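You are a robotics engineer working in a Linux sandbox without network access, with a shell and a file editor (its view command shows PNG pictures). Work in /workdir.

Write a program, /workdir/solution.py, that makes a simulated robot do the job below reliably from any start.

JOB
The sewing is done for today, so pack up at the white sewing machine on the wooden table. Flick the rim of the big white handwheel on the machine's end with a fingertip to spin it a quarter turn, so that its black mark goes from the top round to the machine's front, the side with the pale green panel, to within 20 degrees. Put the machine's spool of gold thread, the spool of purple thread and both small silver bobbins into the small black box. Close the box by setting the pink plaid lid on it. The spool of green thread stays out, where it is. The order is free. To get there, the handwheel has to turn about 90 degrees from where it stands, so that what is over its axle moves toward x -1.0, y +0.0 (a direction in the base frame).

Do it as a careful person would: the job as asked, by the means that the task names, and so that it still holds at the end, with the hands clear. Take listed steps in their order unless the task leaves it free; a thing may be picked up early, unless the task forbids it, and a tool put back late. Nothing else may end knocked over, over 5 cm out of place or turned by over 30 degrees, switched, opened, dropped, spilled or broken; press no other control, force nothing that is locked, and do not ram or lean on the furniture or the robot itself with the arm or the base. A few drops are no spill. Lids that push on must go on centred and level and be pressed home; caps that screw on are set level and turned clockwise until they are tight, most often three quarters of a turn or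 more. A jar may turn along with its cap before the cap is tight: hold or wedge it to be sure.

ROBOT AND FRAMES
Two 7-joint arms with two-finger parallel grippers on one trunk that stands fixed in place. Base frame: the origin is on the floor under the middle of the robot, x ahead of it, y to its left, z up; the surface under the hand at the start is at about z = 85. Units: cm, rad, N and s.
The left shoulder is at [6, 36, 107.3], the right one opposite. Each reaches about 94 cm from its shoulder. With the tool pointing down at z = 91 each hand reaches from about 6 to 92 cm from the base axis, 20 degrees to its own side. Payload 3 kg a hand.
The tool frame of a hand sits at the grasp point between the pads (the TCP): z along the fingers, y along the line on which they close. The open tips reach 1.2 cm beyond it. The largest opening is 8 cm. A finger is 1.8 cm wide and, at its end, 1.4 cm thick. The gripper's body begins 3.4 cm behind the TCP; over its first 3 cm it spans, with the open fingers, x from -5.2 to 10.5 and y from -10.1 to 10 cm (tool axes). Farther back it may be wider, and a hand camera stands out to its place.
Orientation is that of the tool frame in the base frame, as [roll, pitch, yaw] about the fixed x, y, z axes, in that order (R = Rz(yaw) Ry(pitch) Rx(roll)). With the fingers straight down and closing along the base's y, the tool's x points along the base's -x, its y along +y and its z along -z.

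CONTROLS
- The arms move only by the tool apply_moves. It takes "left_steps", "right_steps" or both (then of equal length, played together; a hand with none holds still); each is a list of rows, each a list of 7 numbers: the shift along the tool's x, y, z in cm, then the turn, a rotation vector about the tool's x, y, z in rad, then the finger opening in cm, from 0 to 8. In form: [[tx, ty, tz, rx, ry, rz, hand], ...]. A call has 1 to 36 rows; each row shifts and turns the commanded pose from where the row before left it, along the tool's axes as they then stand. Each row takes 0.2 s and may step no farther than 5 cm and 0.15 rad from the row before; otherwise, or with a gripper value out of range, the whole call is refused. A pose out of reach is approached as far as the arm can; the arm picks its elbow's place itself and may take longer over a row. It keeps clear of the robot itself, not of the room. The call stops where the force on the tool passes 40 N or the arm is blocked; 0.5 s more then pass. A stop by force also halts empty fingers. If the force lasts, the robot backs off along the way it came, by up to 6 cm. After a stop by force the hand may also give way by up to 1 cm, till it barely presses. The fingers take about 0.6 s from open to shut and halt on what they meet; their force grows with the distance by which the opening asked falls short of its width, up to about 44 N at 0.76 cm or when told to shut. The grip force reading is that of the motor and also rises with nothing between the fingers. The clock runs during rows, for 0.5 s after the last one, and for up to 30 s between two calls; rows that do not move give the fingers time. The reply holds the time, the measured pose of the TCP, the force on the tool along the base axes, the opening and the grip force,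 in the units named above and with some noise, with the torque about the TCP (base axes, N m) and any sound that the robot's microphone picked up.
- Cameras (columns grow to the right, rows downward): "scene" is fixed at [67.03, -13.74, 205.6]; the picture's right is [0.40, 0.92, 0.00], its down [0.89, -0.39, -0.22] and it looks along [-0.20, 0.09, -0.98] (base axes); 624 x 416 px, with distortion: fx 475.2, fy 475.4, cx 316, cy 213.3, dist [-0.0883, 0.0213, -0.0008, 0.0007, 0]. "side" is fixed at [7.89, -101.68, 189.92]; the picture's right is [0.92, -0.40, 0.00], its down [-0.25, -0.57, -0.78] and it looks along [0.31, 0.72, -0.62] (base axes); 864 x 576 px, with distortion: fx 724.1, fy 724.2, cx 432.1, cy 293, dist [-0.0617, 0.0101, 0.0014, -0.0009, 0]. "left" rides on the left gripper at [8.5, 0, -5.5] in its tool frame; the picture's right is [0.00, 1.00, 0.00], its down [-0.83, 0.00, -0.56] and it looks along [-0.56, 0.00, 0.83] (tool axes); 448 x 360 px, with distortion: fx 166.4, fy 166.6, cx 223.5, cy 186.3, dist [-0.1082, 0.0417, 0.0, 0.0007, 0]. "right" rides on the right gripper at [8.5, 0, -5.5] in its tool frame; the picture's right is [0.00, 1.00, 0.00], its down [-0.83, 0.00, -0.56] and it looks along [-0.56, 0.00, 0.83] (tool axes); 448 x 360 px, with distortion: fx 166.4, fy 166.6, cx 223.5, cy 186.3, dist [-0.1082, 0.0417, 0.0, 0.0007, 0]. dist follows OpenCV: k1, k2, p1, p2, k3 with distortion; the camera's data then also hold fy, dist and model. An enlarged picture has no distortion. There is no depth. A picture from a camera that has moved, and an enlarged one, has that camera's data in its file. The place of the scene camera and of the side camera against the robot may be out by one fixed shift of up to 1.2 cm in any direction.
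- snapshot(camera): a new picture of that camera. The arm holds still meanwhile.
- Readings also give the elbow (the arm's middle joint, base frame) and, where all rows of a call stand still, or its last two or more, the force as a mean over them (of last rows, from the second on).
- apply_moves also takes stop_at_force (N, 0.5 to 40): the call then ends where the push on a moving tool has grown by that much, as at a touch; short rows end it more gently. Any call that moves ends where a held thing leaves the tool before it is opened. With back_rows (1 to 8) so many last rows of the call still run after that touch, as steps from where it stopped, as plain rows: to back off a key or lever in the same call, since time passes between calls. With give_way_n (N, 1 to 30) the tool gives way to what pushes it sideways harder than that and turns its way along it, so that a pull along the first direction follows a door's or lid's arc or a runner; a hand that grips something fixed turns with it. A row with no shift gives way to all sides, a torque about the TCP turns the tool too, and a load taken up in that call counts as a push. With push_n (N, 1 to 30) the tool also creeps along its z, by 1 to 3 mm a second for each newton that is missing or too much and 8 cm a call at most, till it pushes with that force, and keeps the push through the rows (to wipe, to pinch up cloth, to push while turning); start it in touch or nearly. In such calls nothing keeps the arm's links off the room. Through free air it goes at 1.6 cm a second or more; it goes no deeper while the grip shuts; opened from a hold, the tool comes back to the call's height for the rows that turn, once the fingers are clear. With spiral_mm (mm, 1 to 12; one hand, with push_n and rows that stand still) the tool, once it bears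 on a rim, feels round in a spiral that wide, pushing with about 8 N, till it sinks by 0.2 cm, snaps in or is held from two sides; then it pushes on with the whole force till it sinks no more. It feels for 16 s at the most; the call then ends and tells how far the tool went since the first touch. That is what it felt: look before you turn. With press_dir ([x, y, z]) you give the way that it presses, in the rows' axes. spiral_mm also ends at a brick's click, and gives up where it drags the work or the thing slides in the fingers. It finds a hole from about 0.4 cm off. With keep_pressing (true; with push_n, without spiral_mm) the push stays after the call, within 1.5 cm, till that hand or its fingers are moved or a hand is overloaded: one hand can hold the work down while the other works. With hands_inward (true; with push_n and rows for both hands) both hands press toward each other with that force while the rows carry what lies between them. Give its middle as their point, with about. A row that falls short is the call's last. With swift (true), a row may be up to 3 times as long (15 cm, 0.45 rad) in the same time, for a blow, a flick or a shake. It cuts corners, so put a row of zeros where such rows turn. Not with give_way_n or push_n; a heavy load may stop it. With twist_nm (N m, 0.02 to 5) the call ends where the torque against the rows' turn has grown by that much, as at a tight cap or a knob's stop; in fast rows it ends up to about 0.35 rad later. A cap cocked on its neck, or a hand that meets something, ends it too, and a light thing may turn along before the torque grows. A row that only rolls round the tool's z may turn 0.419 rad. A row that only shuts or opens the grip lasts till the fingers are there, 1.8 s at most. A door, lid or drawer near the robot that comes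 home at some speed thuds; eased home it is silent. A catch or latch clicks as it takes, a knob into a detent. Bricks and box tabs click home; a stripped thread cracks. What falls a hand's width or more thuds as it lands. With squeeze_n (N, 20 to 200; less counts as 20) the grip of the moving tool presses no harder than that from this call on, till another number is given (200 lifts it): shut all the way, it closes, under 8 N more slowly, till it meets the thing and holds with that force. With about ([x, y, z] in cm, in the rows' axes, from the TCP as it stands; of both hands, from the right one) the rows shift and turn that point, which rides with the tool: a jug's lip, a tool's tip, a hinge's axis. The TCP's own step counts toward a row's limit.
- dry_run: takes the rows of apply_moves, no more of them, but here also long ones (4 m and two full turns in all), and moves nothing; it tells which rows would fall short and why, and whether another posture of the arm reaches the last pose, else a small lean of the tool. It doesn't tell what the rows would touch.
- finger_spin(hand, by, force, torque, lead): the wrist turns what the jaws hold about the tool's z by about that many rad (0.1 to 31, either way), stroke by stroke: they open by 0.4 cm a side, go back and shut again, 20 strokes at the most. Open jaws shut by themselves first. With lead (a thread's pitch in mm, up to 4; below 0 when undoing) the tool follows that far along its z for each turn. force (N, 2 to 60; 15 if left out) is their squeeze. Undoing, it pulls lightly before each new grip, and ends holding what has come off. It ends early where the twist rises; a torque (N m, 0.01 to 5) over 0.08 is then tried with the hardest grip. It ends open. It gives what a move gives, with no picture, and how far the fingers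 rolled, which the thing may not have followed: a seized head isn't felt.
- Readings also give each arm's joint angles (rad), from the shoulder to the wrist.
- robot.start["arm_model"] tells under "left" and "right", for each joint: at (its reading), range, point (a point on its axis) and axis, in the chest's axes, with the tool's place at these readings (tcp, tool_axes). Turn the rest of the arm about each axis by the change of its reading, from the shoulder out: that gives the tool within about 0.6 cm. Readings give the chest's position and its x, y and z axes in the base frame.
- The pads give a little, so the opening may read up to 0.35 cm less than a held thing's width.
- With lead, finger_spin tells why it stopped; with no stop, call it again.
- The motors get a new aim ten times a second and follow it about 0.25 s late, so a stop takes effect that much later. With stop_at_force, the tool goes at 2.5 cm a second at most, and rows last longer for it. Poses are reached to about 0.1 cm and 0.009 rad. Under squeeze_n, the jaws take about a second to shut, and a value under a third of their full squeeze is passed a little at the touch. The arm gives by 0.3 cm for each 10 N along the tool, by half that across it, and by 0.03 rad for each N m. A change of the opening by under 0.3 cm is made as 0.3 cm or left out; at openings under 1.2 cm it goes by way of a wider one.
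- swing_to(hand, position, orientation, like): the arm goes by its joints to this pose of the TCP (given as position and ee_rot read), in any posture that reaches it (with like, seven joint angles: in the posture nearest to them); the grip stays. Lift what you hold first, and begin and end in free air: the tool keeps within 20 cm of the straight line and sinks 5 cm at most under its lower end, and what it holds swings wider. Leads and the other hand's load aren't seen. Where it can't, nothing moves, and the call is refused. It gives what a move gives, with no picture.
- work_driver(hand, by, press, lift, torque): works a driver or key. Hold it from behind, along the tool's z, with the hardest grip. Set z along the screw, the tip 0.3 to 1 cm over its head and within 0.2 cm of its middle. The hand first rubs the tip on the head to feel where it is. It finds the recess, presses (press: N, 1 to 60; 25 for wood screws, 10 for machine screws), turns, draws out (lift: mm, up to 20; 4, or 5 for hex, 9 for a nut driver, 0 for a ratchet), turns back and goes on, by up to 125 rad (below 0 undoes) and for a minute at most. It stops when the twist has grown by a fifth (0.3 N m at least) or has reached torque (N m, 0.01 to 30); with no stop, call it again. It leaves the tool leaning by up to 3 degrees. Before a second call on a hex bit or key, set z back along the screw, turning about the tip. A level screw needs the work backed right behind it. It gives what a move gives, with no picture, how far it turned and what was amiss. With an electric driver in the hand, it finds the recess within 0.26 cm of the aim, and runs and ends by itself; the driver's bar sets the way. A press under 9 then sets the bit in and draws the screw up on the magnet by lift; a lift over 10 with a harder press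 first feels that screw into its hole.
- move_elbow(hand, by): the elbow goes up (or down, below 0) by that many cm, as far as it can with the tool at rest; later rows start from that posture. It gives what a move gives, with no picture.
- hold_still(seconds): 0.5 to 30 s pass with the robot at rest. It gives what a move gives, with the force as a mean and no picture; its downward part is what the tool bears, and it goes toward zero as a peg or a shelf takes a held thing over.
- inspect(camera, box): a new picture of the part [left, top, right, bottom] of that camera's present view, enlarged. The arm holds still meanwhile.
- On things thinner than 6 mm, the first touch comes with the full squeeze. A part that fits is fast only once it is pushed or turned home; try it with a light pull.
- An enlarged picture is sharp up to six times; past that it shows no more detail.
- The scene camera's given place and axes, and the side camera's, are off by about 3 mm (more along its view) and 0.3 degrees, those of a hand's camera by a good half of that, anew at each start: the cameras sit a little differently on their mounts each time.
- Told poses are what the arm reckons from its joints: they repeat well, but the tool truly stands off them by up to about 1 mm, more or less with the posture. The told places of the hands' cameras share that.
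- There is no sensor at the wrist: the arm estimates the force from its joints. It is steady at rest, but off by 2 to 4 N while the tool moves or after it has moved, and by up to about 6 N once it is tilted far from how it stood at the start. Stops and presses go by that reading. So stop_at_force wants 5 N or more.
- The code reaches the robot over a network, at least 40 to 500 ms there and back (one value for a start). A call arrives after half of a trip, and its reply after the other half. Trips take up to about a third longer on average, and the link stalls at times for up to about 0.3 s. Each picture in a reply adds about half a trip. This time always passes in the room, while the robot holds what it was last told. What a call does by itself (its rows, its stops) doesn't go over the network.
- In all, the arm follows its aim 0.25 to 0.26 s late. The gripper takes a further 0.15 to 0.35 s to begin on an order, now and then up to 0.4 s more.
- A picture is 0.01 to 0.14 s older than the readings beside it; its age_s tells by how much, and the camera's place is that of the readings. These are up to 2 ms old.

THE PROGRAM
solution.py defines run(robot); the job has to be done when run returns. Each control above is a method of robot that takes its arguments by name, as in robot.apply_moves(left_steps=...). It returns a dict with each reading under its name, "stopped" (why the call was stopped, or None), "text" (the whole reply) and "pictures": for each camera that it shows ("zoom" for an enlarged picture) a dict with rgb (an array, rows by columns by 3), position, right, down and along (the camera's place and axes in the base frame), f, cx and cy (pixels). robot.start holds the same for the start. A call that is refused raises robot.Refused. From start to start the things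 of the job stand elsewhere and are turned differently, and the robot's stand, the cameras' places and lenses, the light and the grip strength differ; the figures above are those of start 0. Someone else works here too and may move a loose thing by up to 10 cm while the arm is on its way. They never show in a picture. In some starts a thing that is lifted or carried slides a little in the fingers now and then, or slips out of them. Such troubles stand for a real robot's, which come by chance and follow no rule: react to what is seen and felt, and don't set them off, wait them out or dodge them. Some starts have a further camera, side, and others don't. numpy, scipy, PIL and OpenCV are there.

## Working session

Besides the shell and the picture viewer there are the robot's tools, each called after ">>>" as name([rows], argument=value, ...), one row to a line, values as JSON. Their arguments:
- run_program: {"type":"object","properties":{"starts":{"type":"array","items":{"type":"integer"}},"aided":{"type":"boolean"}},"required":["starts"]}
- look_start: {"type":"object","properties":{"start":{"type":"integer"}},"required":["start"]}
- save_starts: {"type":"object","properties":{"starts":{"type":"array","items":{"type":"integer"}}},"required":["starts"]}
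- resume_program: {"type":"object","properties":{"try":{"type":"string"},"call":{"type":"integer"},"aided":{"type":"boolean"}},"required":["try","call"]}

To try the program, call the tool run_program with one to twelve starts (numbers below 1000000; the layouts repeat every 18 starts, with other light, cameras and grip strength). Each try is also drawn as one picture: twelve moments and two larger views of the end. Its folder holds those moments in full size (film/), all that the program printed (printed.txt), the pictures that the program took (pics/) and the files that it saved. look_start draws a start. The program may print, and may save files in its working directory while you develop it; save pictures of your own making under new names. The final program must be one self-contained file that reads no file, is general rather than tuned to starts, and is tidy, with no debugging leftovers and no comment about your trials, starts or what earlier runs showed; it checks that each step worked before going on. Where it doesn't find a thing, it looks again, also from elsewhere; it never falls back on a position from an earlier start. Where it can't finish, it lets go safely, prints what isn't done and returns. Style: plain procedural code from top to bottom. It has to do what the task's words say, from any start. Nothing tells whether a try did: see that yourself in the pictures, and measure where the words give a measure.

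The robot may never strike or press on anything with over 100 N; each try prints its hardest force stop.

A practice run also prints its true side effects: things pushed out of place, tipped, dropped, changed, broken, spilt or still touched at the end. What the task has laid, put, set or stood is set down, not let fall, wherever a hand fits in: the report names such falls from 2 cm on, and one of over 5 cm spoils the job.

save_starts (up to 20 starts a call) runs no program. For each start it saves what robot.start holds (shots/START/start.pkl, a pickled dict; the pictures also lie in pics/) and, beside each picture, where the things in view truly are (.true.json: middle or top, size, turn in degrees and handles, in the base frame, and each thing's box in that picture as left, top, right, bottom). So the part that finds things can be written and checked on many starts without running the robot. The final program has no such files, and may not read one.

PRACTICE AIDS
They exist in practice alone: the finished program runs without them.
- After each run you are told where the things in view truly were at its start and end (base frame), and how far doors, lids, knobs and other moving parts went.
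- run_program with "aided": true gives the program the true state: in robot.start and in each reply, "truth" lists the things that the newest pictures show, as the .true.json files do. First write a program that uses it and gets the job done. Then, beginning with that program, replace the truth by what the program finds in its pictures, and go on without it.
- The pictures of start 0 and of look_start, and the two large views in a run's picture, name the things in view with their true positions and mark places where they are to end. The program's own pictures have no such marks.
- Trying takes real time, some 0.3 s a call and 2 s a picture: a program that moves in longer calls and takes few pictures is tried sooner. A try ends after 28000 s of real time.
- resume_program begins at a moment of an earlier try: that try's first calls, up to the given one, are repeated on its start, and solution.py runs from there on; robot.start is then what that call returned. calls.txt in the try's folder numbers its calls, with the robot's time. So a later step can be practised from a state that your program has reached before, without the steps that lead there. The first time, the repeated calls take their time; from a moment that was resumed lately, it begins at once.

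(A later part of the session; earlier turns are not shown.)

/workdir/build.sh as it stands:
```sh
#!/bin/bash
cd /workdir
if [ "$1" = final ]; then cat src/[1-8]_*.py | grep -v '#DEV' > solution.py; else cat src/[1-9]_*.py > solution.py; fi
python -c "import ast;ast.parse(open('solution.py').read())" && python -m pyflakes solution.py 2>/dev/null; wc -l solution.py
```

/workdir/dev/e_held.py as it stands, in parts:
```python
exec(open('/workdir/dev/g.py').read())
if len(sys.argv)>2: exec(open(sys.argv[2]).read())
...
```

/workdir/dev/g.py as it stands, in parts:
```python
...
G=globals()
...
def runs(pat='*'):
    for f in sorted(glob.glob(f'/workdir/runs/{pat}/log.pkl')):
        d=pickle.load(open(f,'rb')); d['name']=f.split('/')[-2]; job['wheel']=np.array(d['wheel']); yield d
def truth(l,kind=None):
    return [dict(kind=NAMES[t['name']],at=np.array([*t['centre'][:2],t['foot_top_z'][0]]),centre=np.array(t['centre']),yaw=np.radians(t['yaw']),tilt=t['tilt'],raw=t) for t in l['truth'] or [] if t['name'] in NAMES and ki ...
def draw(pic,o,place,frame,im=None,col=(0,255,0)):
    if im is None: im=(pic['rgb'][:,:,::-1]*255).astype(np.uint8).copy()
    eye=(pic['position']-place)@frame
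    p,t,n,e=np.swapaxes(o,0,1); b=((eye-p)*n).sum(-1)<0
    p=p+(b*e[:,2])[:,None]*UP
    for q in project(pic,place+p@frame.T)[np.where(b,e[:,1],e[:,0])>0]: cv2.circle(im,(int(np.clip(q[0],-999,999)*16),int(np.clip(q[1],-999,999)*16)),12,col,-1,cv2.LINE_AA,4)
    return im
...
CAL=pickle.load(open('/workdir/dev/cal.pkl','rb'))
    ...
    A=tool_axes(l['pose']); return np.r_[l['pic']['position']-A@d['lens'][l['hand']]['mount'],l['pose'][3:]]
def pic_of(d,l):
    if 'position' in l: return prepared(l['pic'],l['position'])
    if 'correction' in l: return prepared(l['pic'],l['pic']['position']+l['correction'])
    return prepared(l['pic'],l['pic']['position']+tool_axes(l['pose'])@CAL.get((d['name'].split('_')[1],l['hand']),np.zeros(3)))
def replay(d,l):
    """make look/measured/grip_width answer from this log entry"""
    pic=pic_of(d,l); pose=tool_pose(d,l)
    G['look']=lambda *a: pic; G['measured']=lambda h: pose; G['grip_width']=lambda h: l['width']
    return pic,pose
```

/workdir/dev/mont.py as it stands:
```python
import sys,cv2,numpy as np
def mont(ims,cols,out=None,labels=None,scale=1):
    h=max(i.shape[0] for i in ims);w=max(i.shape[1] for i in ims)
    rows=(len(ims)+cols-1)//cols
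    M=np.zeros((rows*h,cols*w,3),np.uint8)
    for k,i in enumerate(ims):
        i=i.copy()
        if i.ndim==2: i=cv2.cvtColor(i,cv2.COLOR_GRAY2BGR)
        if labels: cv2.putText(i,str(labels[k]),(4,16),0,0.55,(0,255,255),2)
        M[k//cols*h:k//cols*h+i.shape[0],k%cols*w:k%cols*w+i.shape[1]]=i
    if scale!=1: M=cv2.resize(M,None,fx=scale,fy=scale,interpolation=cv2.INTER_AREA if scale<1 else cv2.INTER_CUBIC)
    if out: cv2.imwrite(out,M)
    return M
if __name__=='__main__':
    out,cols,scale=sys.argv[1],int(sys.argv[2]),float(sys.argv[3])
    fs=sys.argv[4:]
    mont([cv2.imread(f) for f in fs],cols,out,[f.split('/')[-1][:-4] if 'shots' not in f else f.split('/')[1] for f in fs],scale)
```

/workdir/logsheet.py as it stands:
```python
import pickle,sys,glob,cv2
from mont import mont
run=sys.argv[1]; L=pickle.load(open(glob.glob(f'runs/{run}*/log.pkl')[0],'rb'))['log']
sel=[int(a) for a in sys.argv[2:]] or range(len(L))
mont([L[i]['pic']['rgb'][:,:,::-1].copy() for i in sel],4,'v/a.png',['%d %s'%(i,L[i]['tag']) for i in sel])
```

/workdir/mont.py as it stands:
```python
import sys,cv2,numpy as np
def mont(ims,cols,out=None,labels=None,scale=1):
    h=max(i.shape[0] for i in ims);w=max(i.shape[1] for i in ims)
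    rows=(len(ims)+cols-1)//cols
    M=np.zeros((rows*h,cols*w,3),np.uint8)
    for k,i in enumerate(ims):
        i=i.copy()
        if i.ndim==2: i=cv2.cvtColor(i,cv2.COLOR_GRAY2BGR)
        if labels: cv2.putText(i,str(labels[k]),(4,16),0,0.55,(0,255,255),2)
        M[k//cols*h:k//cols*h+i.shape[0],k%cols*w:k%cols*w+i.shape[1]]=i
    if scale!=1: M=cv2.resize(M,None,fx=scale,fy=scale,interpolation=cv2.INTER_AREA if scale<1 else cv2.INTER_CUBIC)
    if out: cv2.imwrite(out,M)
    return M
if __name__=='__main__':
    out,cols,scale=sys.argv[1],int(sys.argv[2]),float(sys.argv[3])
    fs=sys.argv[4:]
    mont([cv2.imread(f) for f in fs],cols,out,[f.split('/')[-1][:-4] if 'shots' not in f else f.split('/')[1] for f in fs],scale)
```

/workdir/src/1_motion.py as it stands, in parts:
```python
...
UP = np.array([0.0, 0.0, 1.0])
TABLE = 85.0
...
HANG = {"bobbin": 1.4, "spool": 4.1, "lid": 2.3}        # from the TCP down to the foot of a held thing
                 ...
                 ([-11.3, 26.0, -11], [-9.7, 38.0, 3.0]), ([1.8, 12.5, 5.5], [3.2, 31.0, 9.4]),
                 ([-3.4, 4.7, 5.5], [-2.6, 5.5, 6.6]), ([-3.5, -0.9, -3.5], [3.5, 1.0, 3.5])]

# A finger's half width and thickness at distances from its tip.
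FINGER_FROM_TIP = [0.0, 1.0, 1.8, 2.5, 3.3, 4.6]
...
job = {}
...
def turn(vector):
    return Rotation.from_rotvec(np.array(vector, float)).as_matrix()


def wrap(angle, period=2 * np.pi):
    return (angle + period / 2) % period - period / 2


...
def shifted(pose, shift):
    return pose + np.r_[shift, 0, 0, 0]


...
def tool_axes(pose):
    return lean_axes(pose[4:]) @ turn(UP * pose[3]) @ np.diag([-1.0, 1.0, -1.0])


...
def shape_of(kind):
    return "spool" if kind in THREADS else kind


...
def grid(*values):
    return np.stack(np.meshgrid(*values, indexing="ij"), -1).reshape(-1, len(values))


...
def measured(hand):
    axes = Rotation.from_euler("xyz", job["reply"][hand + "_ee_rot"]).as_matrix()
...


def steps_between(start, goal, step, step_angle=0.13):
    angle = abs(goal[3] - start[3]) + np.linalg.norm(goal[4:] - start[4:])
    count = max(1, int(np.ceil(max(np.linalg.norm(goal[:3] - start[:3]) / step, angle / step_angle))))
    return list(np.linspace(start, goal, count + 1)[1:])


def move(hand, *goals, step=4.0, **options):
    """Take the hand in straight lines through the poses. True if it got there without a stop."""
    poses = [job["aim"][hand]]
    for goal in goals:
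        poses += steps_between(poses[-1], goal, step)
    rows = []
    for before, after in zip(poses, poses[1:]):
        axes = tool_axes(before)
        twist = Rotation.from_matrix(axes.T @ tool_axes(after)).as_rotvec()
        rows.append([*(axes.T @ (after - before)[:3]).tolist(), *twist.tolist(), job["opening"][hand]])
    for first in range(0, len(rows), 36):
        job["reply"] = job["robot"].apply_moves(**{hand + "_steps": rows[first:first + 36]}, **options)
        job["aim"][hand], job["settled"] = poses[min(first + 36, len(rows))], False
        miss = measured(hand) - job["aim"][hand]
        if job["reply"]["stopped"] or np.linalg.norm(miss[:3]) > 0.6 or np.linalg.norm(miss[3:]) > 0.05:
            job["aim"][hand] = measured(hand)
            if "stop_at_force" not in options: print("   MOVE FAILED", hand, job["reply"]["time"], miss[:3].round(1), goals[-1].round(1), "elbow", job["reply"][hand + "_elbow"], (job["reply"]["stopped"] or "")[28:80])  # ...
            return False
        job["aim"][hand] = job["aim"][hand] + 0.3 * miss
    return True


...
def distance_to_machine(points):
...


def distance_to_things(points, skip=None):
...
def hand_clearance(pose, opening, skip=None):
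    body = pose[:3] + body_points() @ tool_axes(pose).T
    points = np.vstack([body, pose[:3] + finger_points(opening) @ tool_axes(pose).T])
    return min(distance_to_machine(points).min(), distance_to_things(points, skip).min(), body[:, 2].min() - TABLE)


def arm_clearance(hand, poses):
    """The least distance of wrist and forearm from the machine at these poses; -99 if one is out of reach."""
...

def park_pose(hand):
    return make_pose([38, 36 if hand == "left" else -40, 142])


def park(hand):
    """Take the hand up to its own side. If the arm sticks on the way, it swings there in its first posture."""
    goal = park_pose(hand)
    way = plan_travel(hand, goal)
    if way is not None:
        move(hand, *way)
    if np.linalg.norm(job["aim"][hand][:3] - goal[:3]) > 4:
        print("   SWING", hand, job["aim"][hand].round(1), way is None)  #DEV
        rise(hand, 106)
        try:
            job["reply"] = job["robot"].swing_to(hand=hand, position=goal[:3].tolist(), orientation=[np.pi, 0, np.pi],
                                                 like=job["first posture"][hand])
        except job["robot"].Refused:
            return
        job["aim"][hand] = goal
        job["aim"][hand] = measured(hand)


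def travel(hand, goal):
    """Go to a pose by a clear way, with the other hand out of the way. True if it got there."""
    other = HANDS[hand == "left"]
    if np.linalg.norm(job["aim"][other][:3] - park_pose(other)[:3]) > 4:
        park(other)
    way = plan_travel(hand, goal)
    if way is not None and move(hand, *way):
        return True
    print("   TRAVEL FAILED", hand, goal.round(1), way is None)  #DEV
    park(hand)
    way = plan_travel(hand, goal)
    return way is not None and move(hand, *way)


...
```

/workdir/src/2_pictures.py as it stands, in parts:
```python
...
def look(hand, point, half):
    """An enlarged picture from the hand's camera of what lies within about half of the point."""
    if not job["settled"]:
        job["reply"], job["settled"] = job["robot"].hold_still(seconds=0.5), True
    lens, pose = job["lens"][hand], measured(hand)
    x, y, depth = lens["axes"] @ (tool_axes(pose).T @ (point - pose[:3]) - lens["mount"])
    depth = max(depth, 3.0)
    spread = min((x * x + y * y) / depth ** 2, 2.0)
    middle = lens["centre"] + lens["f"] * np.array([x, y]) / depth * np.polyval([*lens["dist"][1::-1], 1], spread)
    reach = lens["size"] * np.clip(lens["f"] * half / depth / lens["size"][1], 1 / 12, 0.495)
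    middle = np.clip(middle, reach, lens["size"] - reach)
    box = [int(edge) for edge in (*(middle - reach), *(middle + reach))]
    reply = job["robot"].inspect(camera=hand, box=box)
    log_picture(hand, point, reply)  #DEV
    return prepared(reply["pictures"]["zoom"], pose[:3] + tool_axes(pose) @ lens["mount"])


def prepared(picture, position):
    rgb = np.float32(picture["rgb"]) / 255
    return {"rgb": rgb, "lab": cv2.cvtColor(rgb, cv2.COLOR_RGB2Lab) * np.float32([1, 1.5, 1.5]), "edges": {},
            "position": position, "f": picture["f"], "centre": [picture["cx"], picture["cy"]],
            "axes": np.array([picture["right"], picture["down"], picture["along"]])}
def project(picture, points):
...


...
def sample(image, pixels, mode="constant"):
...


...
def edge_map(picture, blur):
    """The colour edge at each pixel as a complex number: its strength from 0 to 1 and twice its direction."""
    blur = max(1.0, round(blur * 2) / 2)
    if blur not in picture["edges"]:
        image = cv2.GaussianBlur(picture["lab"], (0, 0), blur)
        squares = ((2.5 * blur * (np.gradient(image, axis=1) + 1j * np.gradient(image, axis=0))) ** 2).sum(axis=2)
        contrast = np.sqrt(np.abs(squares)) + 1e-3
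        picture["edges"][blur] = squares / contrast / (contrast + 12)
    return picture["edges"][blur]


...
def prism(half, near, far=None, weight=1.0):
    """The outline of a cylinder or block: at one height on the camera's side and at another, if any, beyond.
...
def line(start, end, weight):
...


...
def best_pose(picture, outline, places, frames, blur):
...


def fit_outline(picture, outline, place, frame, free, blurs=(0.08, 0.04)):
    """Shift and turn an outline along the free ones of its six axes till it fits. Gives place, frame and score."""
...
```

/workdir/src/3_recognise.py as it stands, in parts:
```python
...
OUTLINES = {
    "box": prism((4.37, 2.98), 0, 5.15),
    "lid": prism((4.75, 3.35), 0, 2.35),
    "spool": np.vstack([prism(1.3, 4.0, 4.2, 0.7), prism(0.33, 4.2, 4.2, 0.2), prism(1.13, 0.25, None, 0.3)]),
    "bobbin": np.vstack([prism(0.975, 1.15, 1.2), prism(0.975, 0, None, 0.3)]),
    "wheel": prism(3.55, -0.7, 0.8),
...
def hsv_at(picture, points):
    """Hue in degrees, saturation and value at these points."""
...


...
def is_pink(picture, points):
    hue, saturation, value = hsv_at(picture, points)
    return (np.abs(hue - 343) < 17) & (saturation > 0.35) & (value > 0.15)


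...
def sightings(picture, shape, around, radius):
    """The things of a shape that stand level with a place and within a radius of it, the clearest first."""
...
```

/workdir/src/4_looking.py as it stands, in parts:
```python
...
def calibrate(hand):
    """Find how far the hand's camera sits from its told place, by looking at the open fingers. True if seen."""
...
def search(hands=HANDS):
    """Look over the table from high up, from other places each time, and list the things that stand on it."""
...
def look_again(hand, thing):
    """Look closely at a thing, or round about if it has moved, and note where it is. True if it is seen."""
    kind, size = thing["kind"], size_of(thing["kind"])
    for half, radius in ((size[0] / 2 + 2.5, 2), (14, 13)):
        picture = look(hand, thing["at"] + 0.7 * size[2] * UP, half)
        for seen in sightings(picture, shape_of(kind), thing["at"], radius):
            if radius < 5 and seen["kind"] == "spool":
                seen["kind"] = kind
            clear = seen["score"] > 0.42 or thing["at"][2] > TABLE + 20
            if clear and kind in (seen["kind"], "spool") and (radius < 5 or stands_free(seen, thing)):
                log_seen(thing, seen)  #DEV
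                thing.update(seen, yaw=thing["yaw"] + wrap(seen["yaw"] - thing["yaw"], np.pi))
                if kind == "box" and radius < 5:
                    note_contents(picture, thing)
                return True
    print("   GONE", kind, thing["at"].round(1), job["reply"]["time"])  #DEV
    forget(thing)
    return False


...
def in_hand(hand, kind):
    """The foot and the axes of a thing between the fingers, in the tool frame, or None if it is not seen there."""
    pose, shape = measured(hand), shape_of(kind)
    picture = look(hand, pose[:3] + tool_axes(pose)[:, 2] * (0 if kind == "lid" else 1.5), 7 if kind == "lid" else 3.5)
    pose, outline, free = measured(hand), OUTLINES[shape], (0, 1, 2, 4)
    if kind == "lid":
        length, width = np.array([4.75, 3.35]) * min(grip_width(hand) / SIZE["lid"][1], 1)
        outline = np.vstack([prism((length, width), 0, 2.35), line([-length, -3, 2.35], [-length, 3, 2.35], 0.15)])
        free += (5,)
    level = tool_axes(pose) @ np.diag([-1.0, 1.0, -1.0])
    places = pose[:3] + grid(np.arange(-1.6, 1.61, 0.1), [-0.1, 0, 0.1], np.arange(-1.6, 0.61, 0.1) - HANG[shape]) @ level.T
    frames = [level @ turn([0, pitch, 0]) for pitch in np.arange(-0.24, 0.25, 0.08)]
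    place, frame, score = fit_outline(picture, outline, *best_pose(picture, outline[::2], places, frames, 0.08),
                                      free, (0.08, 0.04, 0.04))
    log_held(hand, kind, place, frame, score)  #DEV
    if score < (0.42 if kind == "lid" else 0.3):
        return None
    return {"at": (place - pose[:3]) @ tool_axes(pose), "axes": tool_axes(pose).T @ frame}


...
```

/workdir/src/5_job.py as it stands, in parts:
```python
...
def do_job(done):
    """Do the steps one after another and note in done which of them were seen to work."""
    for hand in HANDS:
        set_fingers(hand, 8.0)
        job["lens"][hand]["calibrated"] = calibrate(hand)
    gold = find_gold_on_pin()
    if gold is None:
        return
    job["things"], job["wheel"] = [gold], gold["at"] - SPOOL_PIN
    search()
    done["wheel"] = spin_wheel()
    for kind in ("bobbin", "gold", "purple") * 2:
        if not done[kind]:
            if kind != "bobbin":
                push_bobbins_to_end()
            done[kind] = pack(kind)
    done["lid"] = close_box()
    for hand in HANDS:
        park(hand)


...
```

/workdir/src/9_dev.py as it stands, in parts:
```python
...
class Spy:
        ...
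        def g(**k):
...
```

View /workdir/v/a.png

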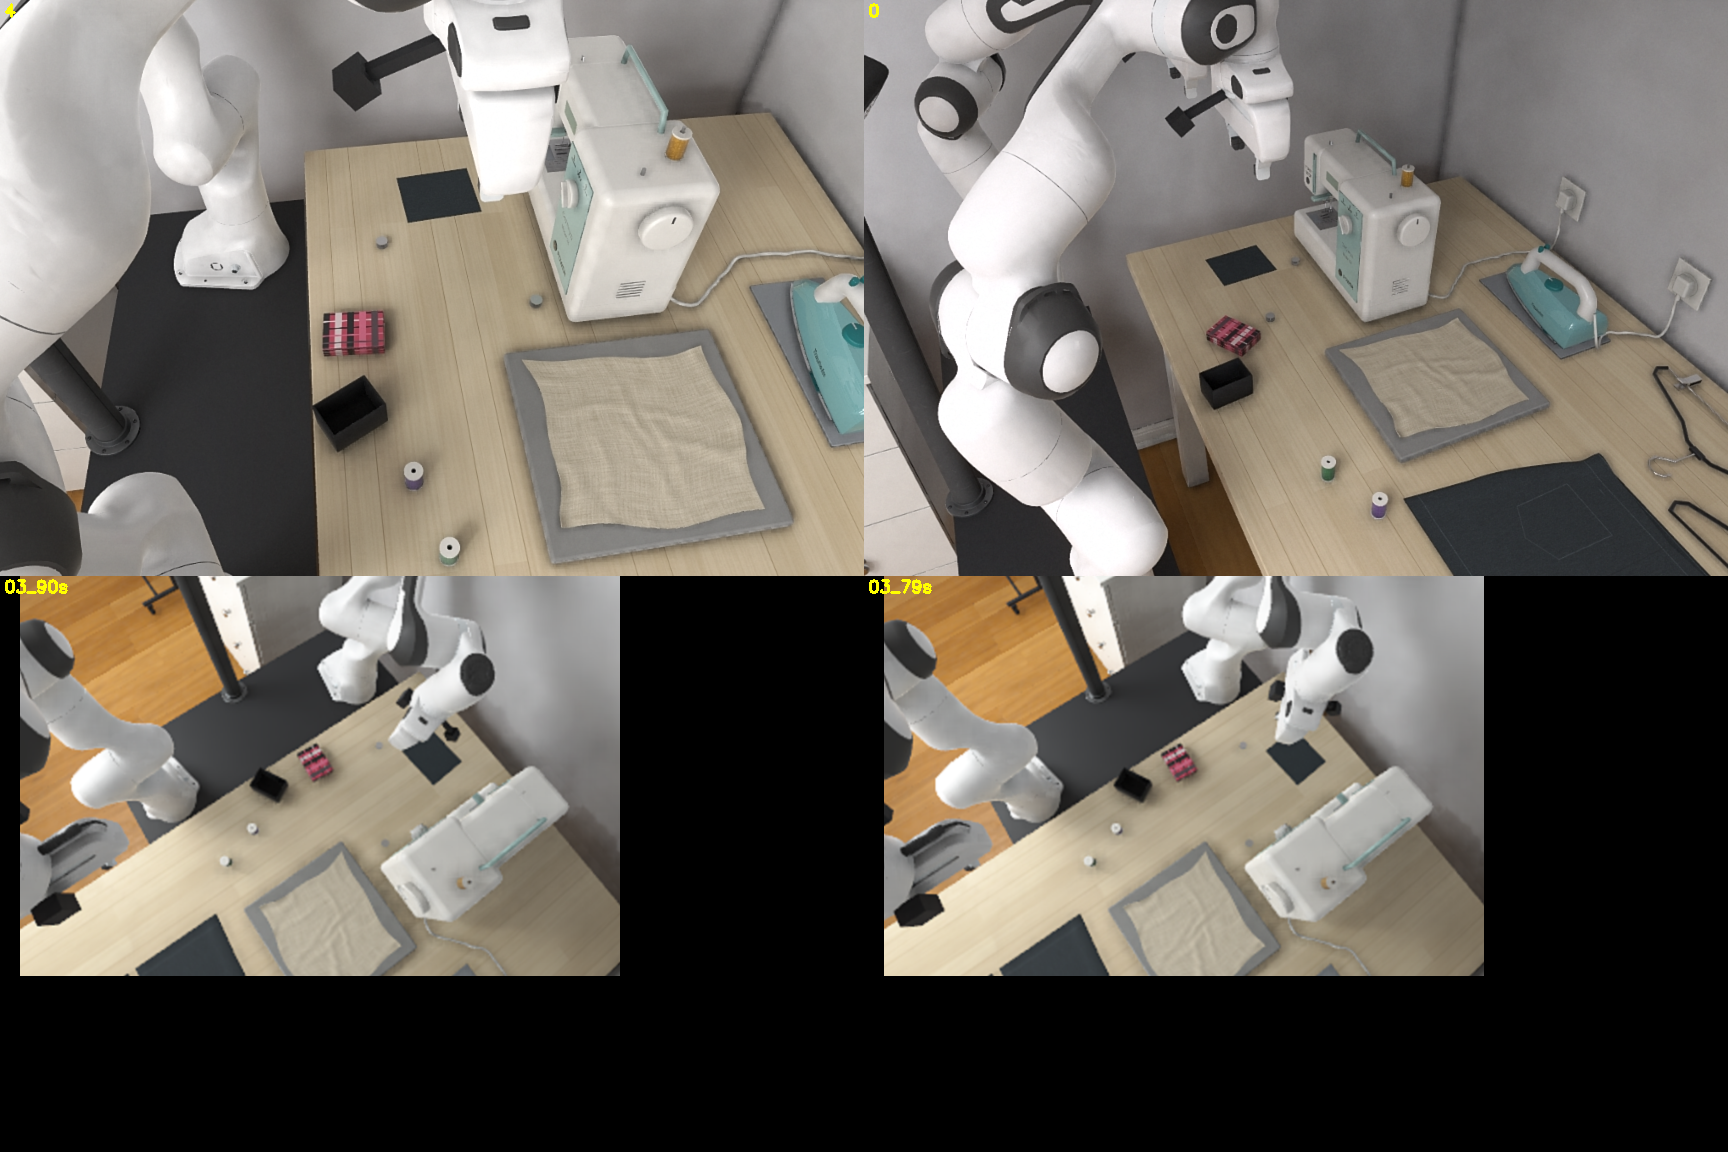

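```bash
cd /workdir && python - <<'E'
def sub(p,a,b):
    s=open(p).read(); assert s.count(a)==1,(p,a,s.count(a)); open(p,'w').write(s.replace(a,b))
p='src/1_motion.py'
sub(p,'''def move(hand, *goals, step=4.0, **options):
    """Take the hand in straight lines through the poses. True if it got there without a stop."""
    poses = [job["aim"][hand]]
    for goal in goals:
        poses += steps_between(poses[-1], goal, step)
    rows = []
''','''def move(hand, *goals, step=4.0, **options):
    """Take the hand in straight lines through the poses. True if it got there without a stop."""
    poses, rows = steps_through(hand, goals, step), []
''')
sub(p,'''def steps_between(start, goal, step, step_angle=0.13):
    angle = abs(goal[3] - start[3]) + np.linalg.norm(goal[4:] - start[4:])
    count = max(1, int(np.ceil(max(np.linalg.norm(goal[:3] - start[:3]) / step, angle / step_angle))))
    return list(np.linspace(start, goal, count + 1)[1:])
''','''def steps_through(hand, goals, step, step_angle=0.13):
    """The poses from where the hand is through the goals, no more than a step apart."""
    poses = [job["aim"][hand]]
    for goal in goals:
        change = goal - poses[-1]
        steps = max(np.linalg.norm(change[:3]) / step, (abs(change[3]) + np.linalg.norm(change[4:])) / step_angle)
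        poses += list(np.linspace(poses[-1], goal, max(1, int(np.ceil(steps))) + 1)[1:])
    return poses
''')
sub(p,'''    poses = [job["aim"][hand]]
    for goal in goals:
        poses += steps_between(poses[-1], goal, 5.0, 0.3)
    return min(arm_clearance(hand, poses[1:]), *[hand_clearance(pose, opening) for pose in poses[1:]])
''','''    poses = steps_through(hand, goals, 5.0, 0.3)[1:]
    return min(arm_clearance(hand, poses), *[hand_clearance(pose, opening) for pose in poses])
''')
sub(p,'''def park_pose(hand):''','''def follow(hand, way):
    """Go along a way in stages, lifting the elbow whenever it swings out toward the wall. True if it got there."""
    poses = steps_through(hand, way, 3.9, 0.125)[1:]
    while poses:
        room = job["wheel"][1] + ELBOW_LIMIT - job["reply"][hand + "_elbow"][1]
        if room < 5:
            job["reply"] = job["robot"].move_elbow(hand=hand, by=8)
            print("   elbow", round(room, 1), "->", round(job["wheel"][1] + ELBOW_LIMIT - job["reply"][hand + "_elbow"][1], 1), job["reply"]["stopped"] or "")  #DEV
        count = max(4, int(room))
        if not move(hand, *poses[:count]):
            return False
        poses = poses[count:]
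    return True


def park_pose(hand):''')
sub(p,'''    if way is not None:
        move(hand, *way)
''','''    if way is not None:
        follow(hand, way)
''')
sub(p,'''    if way is not None and move(hand, *way):''','''    if way is not None and follow(hand, way):''')
sub(p,'''    return way is not None and move(hand, *way)''','''    return way is not None and follow(hand, way)''')
sub(p,'''([-3.5, -0.9, -3.5], [3.5, 1.0, 3.5])]
''','''([-3.5, -0.9, -3.5], [3.5, 1.0, 3.5])]
WALL, ELBOW_LIMIT = 55.0, 48.0      # how far to the left of the wheel the hand and the elbow may go
''')
sub(p,'''    return min(distance_to_machine(points).min(), distance_to_things(points, skip).min(), body[:, 2].min() - TABLE)''','''    return min(distance_to_machine(points).min(), distance_to_things(points, skip).min(),
               body[:, 2].min() - TABLE, job["wheel"][1] + WALL - body[:, 1].max())''')
E
./build.sh; K=lid python dev/e_held.py '022*'; cp v/a.png v/b.png; python logsheet.py 022_start3 55 57 58 59;  python mont.py v/a.png 1 1 v/b.png v/a.png
```

```text
1248 solution.py
BAD 022_start3 55 lid [ 0.56 -0.09 -1.28] 2 0 0.53
lid 21 [-0.06  0.01 -0.01  0.29  0.15  0.66  0.36] [0.14 0.04 0.28 0.53 0.33 0.04 0.08] min score 0.53
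```

View /workdir/v/a.png

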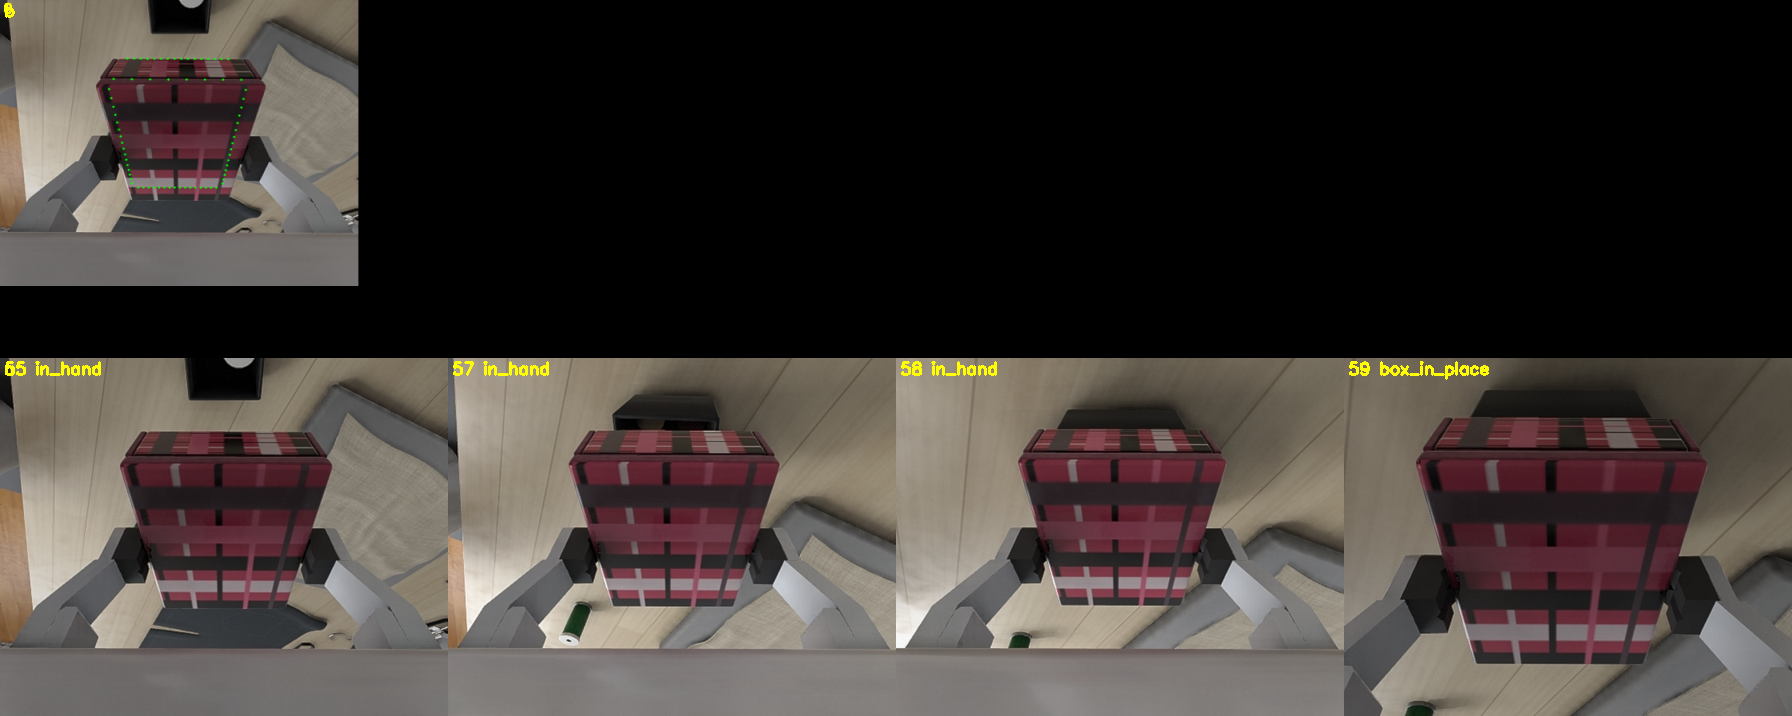

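```bash
cd /workdir && cat > dev/t1.py <<'E'
exec(open('/workdir/dev/g.py').read())
for d in runs('0[12][923]*'):
  for i,l in enumerate(d['log']):
    if not(l['tag'] in('in_hand','held lid') and l['width']>5): continue
    pic,pose=replay(d,l)
    if not [t for t in truth(l,'lid') if np.linalg.norm(t['centre']-pose[:3])<4]: continue
    length, width = np.array([4.75, 3.35]) * min(l['width'] / 6.8, 1)
    outline = np.vstack([prism((length, width), 0, 2.35), line([-length, -3, 2.35], [-length, 3, 2.35], 0.15)])
    level = tool_axes(pose) @ np.diag([-1.0, 1.0, -1.0]); frames = [level @ turn([0, pitch, 0]) for pitch in np.arange(-0.24, 0.25, 0.08)]
    out=[]
    for z in (-1.5,-1.0,-0.5,0,0.5):
        places = pose[:3] + grid(np.arange(-1.6, 1.61, 0.1), [-0.1, 0, 0.1], np.arange(-0.2, 0.21, 0.1)+z - HANG['lid']) @ level.T
        p,F,s=fit_outline(pic, outline, *best_pose(pic, outline[::2], places, frames, 0.08),(0,1,2,4,5), (0.08, 0.04, 0.04))
        out.append('%.2f:%.2f'%(((p-pose[:3])@level)[2]+2.3,s))
    print(d['name'],i,*out)
E
python dev/t1.py
```

```text
013_start2 56 -1.46:0.46 -0.81:0.57 -0.34:0.51 -0.02:0.61 0.00:0.49
013_start2 58 -1.45:0.50 -0.74:0.44 -0.35:0.59 -0.15:0.69 0.40:0.44
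019_start21 63 -1.58:0.50 -0.93:0.55 -0.19:0.72 -0.19:0.72 0.46:0.42
019_start21 64 -1.43:0.51 -1.14:0.50 -0.22:0.67 -0.21:0.67 0.56:0.41
019_start21 67 -1.45:0.48 -0.85:0.44 -0.18:0.62 -0.07:0.70 0.62:0.47
019_start21 69 -1.26:0.51 -1.27:0.51 -0.26:0.57 -0.12:0.68 0.56:0.41
019_start23 62 -1.13:0.49 -1.14:0.49 -0.05:0.62 -0.05:0.62 0.47:0.42
019_start23 64 -1.39:0.39 -1.10:0.45 -0.24:0.52 0.01:0.60 0.46:0.42
019_start24 57 -1.51:0.31 -0.98:0.38 -0.44:0.43 -0.00:0.38 0.69:0.47
019_start24 58 -1.48:0.32 -0.96:0.39 -0.47:0.44 0.01:0.38 0.68:0.45
019_start24 61 -1.16:0.48 -1.16:0.48 -0.07:0.65 -0.07:0.65 0.51:0.41
019_start24 63 -1.62:0.46 -0.68:0.59 -0.47:0.66 -0.47:0.66 0.40:0.43
019_start26 62 -1.34:0.50 -1.08:0.53 -0.26:0.54 0.00:0.71 0.63:0.47
019_start26 64 -1.67:0.50 -0.88:0.58 -0.62:0.69 -0.12:0.51 0.42:0.40
019_start31 57 -1.32:0.49 -0.78:0.51 -0.21:0.58 0.05:0.69 0.49:0.46
019_start31 59 -1.39:0.48 -0.89:0.46 -0.30:0.57 -0.08:0.62 0.50:0.43
019_start31 75 -1.28:0.48 -1.17:0.52 -0.19:0.56 -0.03:0.64 0.57:0.39
019_start31 76 -1.41:0.54 -1.21:0.55 -0.34:0.56 -0.10:0.71 0.53:0.45
019_start31 90 -1.20:0.53 -1.20:0.53 -0.11:0.70 -0.11:0.70 0.39:0.47
019_start31 92 -1.19:0.55 -1.20:0.55 -0.28:0.54 -0.13:0.55 0.47:0.48
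022_start0 52 -1.21:0.49 -1.21:0.49 -0.08:0.64 -0.08:0.64 0.42:0.42
022_start0 54 -1.33:0.50 -1.15:0.50 -0.21:0.67 -0.20:0.67 0.31:0.46
022_start0 56 -1.29:0.48 -1.14:0.50 -0.17:0.61 -0.15:0.60 0.45:0.36
022_start0 57 -1.37:0.50 -0.89:0.45 -0.20:0.66 -0.20:0.66 0.33:0.50
022_start14 51 -1.40:0.52 -0.91:0.49 -0.19:0.54 0.05:0.67 0.62:0.44
022_start14 53 -1.31:0.48 -0.89:0.46 -0.19:0.57 0.07:0.62 0.27:0.51
022_start14 55 -1.35:0.50 -0.90:0.47 -0.15:0.55 0.09:0.69 0.09:0.69
022_start14 56 -1.40:0.51 -0.80:0.50 -0.24:0.53 0.01:0.66 0.58:0.44
022_start14 58 -1.57:0.48 -1.04:0.48 -0.37:0.57 -0.09:0.60 0.35:0.44
022_start14 60 -1.52:0.50 -1.01:0.47 -0.38:0.54 -0.08:0.69 0.39:0.48
022_start14 61 -1.39:0.50 -0.80:0.49 -0.28:0.59 -0.02:0.67 0.45:0.47
022_start22 57 -1.49:0.48 -1.18:0.52 -0.34:0.56 -0.09:0.68 0.35:0.43
022_start22 59 -1.53:0.50 -1.05:0.45 -0.37:0.56 -0.12:0.68 0.29:0.47
022_start22 61 -1.58:0.46 -0.96:0.45 -0.16:0.65 -0.16:0.65 0.32:0.41
022_start22 62 -1.37:0.46 -1.15:0.44 -0.20:0.64 -0.20:0.64 0.23:0.45
022_start3 49 -1.41:0.49 -1.14:0.50 -0.29:0.53 -0.08:0.67 0.59:0.45
022_start3 50 -1.39:0.47 -1.13:0.49 -0.31:0.51 -0.07:0.62 0.56:0.43
022_start3 53 -1.21:0.48 -1.21:0.48 -0.11:0.64 -0.10:0.64 0.43:0.45
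022_start3 55 -1.47:0.53 -1.16:0.54 -0.30:0.55 -0.30:0.55 0.36:0.40
022_start3 57 -1.60:0.52 -0.53:0.57 -0.36:0.66 -0.35:0.66 0.12:0.46
022_start3 58 -1.66:0.53 -0.65:0.56 -0.44:0.65 0.06:0.50 0.30:0.45
```

```bash
cd /workdir && python - <<'E'
def sub(p,a,b):
    s=open(p).read(); assert s.count(a)==1,(p,a,s.count(a)); open(p,'w').write(s.replace(a,b))
p='src/2_pictures.py'
sub(p,'''pose[:3] + tool_axes(pose) @ lens["mount"])


def prepared(picture, position):
    rgb = np.float32(picture["rgb"]) / 255
    return {"rgb": rgb, "lab": cv2.cvtColor(rgb, cv2.COLOR_RGB2Lab) * np.float32([1, 1.5, 1.5]), "edges": {},
''','''pose[:3] + tool_axes(pose) @ lens["mount"], depth)


def prepared(picture, position, depth):
    """A picture made ready for fitting. Edges within the lid's plaid pattern get a low weight."""
    rgb, scale = np.float32(picture["rgb"]) / 255, picture["f"] / depth
    hue, saturation, value = np.moveaxis(cv2.cvtColor(rgb, cv2.COLOR_RGB2HSV), -1, 0)
    pink = ndimage.binary_opening((np.abs(hue - 343) < 17) & (saturation > 0.35) & (value > 0.15))
    near_pink = ndimage.distance_transform_edt(~pink) < 1.2 * scale if pink.any() else pink
    plaid = ndimage.distance_transform_edt(near_pink) > 1.4 * scale + 1
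    return {"rgb": rgb, "lab": cv2.cvtColor(rgb, cv2.COLOR_RGB2Lab) * np.float32([1, 1.5, 1.5]),
            "pink": np.float32(pink), "weight": 1 - 0.6 * plaid, "edges": {},
''')
sub(p,'''= squares / contrast / (contrast + 12)''','''= picture["weight"] * squares / contrast / (contrast + 12)''')
p='dev/g.py'
s=open(p).read()
a=s.index('def pic_of'); b=s.index('def replay')
s=s[:a]+'''def pic_of(d,l):
    pos=l['position'] if 'position' in l else l['pic']['position']+(l['correction'] if 'correction' in l else tool_axes(l['pose'])@CAL.get((d['name'].split('_')[1],l['hand']),np.zeros(3)))
    pt=l.get('point'); pt=l['pose'][:3] if pt is None else pt
    return prepared(l['pic'],pos,max(3,(pt-pos)@(tool_axes(l['pose'])@d['lens'][l['hand']]['axes'][2] if 'axes' in d['lens'][l['hand']] else l['pic']['along'])))
'''+s[b:]
open(p,'w').write(s)
E
python dev/t1.py | awk 'NR%2==1'; python - <<'E'
exec(open('/workdir/dev/g.py').read())
d=next(runs('022_start3')); ims=[]
for i in (55,57,59,47,60,4,5,6):
    p=pic_of(d,d['log'][i]); ims.append((p['rgb'][:,:,::-1]*255*p['weight'][...,None]).astype(np.uint8))
mont(ims,4,'v/a.png')
E
```

```text
013_start2 56 -1.42:0.37 -0.47:0.48 -0.29:0.49 -0.01:0.58 0.50:0.35
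019_start21 63 -1.20:0.36 -0.84:0.42 -0.18:0.67 -0.18:0.67 0.34:0.39
019_start21 67 -1.26:0.36 -0.06:0.66 -0.06:0.66 -0.06:0.66 0.73:0.38
019_start23 62 -0.73:0.45 -0.97:0.33 -0.04:0.57 -0.04:0.57 0.61:0.35
019_start24 57 -1.53:0.26 -0.99:0.31 -0.46:0.33 0.23:0.41 0.68:0.46
019_start24 61 -0.89:0.45 -0.97:0.35 -0.13:0.56 -0.06:0.61 -0.06:0.61
019_start26 62 -1.12:0.34 -0.89:0.37 -0.22:0.50 0.00:0.66 0.23:0.47
019_start31 57 -1.41:0.35 -0.71:0.37 -0.20:0.52 0.04:0.65 0.55:0.39
019_start31 75 -1.24:0.35 -0.92:0.39 -0.40:0.45 -0.05:0.60 0.58:0.35
019_start31 90 -0.98:0.38 -1.01:0.37 -0.08:0.65 -0.11:0.66 0.50:0.35
022_start0 52 -1.59:0.30 -1.03:0.36 -0.07:0.61 -0.07:0.61 0.59:0.36
022_start0 56 -1.43:0.32 -0.91:0.30 -0.15:0.56 -0.15:0.56 0.43:0.32
022_start14 51 -1.54:0.33 -0.70:0.36 -0.19:0.49 0.05:0.63 0.27:0.50
022_start14 55 -1.29:0.34 -0.38:0.47 0.08:0.65 0.09:0.65 0.08:0.65
022_start14 58 -1.01:0.38 -0.12:0.56 -0.34:0.50 -0.09:0.57 0.33:0.36
022_start14 61 -1.65:0.30 -0.16:0.49 -0.29:0.52 -0.02:0.64 0.45:0.39
022_start22 59 -1.05:0.40 -0.90:0.41 -0.25:0.55 -0.12:0.64 0.08:0.48
022_start22 62 -1.19:0.36 -0.98:0.38 -0.20:0.60 -0.20:0.60 0.21:0.36
022_start3 50 -1.31:0.35 -0.94:0.35 -0.43:0.42 -0.06:0.59 0.56:0.31
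022_start3 55 -1.06:0.48 -1.06:0.48 -0.29:0.52 -0.28:0.52 0.36:0.37
022_start3 58 -1.16:0.47 -0.44:0.61 -0.44:0.61 -0.44:0.61 0.29:0.35
```

View /workdir/v/a.png

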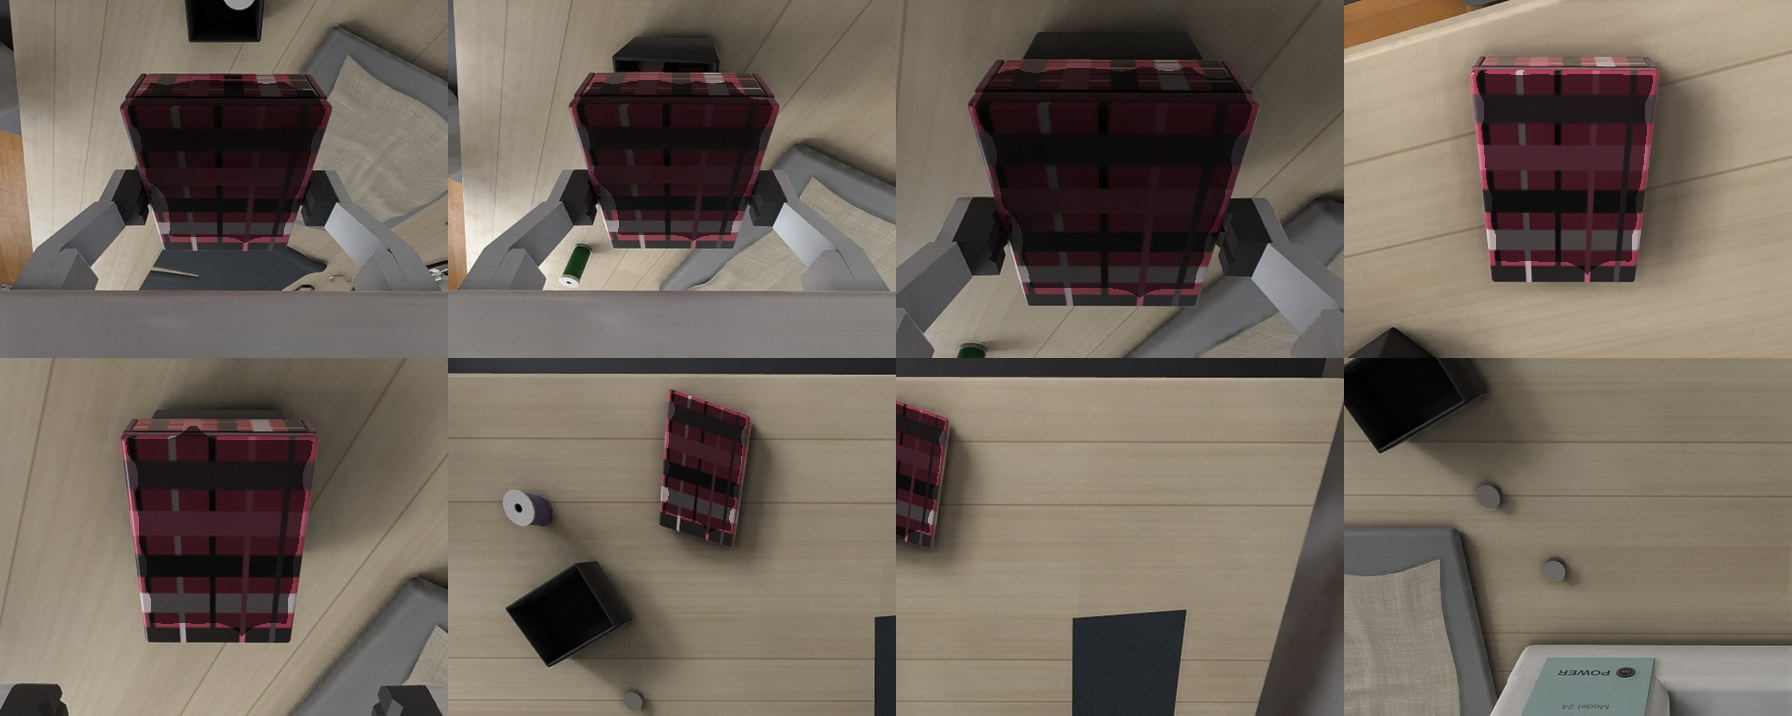

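```bash
cd /workdir && python - <<'E'
def sub(p,a,b):
    s=open(p).read(); assert s.count(a)==1,(p,a,s.count(a)); open(p,'w').write(s.replace(a,b))
sub('src/3_recognise.py','''    hue, saturation, value = hsv_at(picture, points)
    return (np.abs(hue - 343) < 17) & (saturation > 0.35) & (value > 0.15)
''','''    return sample(picture["pink"], project(picture, points)) > 0.5
''')
p='src/4_looking.py'
sub(p,'''np.arange(-1.6, 0.61, 0.1) - HANG[shape])''','''np.arange(lowest, 0.61, 0.1) - HANG[shape])''')
sub(p,'''    pose, outline, free = measured(hand), OUTLINES[shape], (0, 1, 2, 4)
''','''    pose, outline, free, lowest = measured(hand), OUTLINES[shape], (0, 1, 2, 4), -1.6
''')
sub(p,'''        free += (5,)
''','''        free, lowest = (0, 1, 2, 4, 5), -0.9
''')
sub(p,'(0.42 if kind == "lid" else 0.3)','(0.38 if kind == "lid" else 0.3)')
E
cat > dev/e_close.py <<'E'
exec(open('/workdir/dev/g.py').read())
R=collections.defaultdict(list); bad=[]; lab=[]
for d in runs(sys.argv[1]):
    for i,l in enumerate(d['log']):
        if l['tag']!='look_again': continue
        T=[t for t in truth(l) if np.linalg.norm(t['centre']-l['point'])<2.2 and t['at'][2]<85.2]
        if not T: continue
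        t=T[0]; pic=pic_of(d,l); sh=shape_of(t['kind'])
        at=np.r_[l['point'][:2],85.]
        S=sightings(pic,sh,at,2)
        if not S: print('MISS',d['name'],i,t['kind']); bad.append(draw(pic,OUTLINES[sh],t['at'],turn(UP*t['yaw']))); lab.append('%s %d'%(d['name'],i)); continue
        s=S[0]; e=(s['at']-t['at'])[:2]; dy=np.degrees(wrap(s['yaw']-t['yaw'],np.pi))*(sh in('box','lid'))
        R[sh].append([np.linalg.norm(e),abs(dy),s['score']])
        if np.linalg.norm(e)>0.35 or s['score']<0.46 or s['kind']!=t['kind']: print('BAD',d['name'],i,s['kind'],t['kind'],e,round(s['score'],2)); bad.append(draw(pic,OUTLINES[sh],s['at'],turn(UP*s['yaw']))); lab.append('%s %d'%(d['name'],i))
for k,v in R.items(): print(k,len(v),'median',np.median(v,0),'max',np.max(v,0),'min',np.min(v,0))
if bad: mont(bad[:12],4,'v/a.png',lab)
E
cat > dev/e_survey.py <<'E'
exec(open('/workdir/dev/g.py').read())
for d in runs(sys.argv[1]):
    L=[l for l in d['log'] if l['tag'] in('search','survey')][:8]; P=[pic_of(d,l) for l in L]
    T=[t for l in L for t in truth(l)]; it=iter(P)
    G['look']=lambda *a: next(it); G['travel']=lambda *a: True; job['searches']=0; job['things']=[]
    job['wheel']=np.r_[L[0]['point'][:2]-[-39,8],109.] if L[0]['tag']=='search' else job['wheel']
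    t0=time.time(); search()
    def err(th): return min([np.linalg.norm(th['at'][:2]-t['centre'][:2]) for t in T]+[99])
    print(d['name'],' '.join('%s(%.2f|%.1f)'%(t['kind'],t['score'],err(t) if t['kind']!='green' else 0) for t in job['things']),'%.1fs'%(time.time()-t0))
E
./build.sh; python dev/e_held.py '0[12][9123]*' | grep -v 'not held' ; python dev/e_close.py '02*'; python dev/e_survey.py '02[12]*'
```

```text
1253 solution.py
bobbin 42 [ 0.02 -0.    0.01  0.42  0.    0.6   0.44] [0.12 0.08 0.09 0.62 0.   0.09 0.09] min score 0.47
spool 41 [-0.07  0.01  0.05  1.21  0.    0.53  0.64] [0.06 0.09 0.07 0.44 0.   0.05 0.09] min score 0.43
lid 47 [-0.04  0.01 -0.02  0.29  0.06  0.63  0.2 ] [0.1  0.08 0.05 0.4  0.38 0.03 0.03] min score 0.52
BAD 022_start22 16 bobbin bobbin [-0.04 -0.09] 0.46
bobbin 39 median [0.06 0.   0.57] max [0.2  0.   0.77] min [0.01 0.   0.46]
box 71 median [0.07 0.27 0.64] max [0.27 0.63 0.69] min [0.01 0.02 0.57]
spool 33 median [0.07 0.   0.64] max [0.14 0.   0.74] min [0.01 0.   0.59]
lid 14 median [0.02 0.17 0.61] max [0.3  0.57 0.62] min [0.01 0.01 0.54]
021_start0 box(0.61|0.2) lid(0.55|0.2) purple(0.90|0.3) green(0.90|0.0) bobbin(0.61|0.2) bobbin(0.53|0.2) 12.1s
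021_start22 box(0.52|0.1) lid(0.60|0.1) green(0.86|0.0) spool(0.65|0.1) bobbin(0.66|0.1) bobbin(0.51|0.1) 10.9s
022_start0 box(0.61|0.2) lid(0.54|0.1) purple(0.90|0.2) green(0.89|0.0) bobbin(0.61|0.2) bobbin(0.54|0.2) 11.2s
022_start14 box(0.55|0.2) lid(0.55|0.2) green(0.89|0.0) purple(0.87|0.1) bobbin(0.62|0.2) bobbin(0.56|0.3) 10.0s
022_start22 box(0.53|0.1) lid(0.60|0.2) green(0.86|0.0) spool(0.65|0.1) bobbin(0.65|0.2) bobbin(0.50|0.1) 9.8s
022_start3 box(0.60|0.1) lid(0.52|0.2) purple(0.89|0.1) green(0.88|0.0) bobbin(0.65|0.1) bobbin(0.53|0.1) 11.2s
```

```bash
cd /workdir && python - <<'E'
def sub(p,a,b):
    s=open(p).read(); assert s.count(a)==1,(p,a,s.count(a)); open(p,'w').write(s.replace(a,b))
p='src/4_looking.py'
sub(p,'''    for half, radius in ((size[0] / 2 + 2.5, 2), (14, 13)):''','''    for half, radius, least_score in ((size[0] / 2 + 2.5, 2, 0.37), (14, 13, 0.42)):''')
sub(p,'''seen["score"] > 0.42 or thing''','''seen["score"] > least_score or thing''')
p='src/5_job.py'
sub(p,'''        job["lens"][hand]["calibrated"] = calibrate(hand)
''','''        if not calibrate(hand):
            move(hand, shifted(job["aim"][hand], [-5, 0, 0]) + [0, 0, 0, 0, 0.3, 0])
            calibrate(hand)
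''')
E
./build.sh
```

```text
1255 solution.py
```

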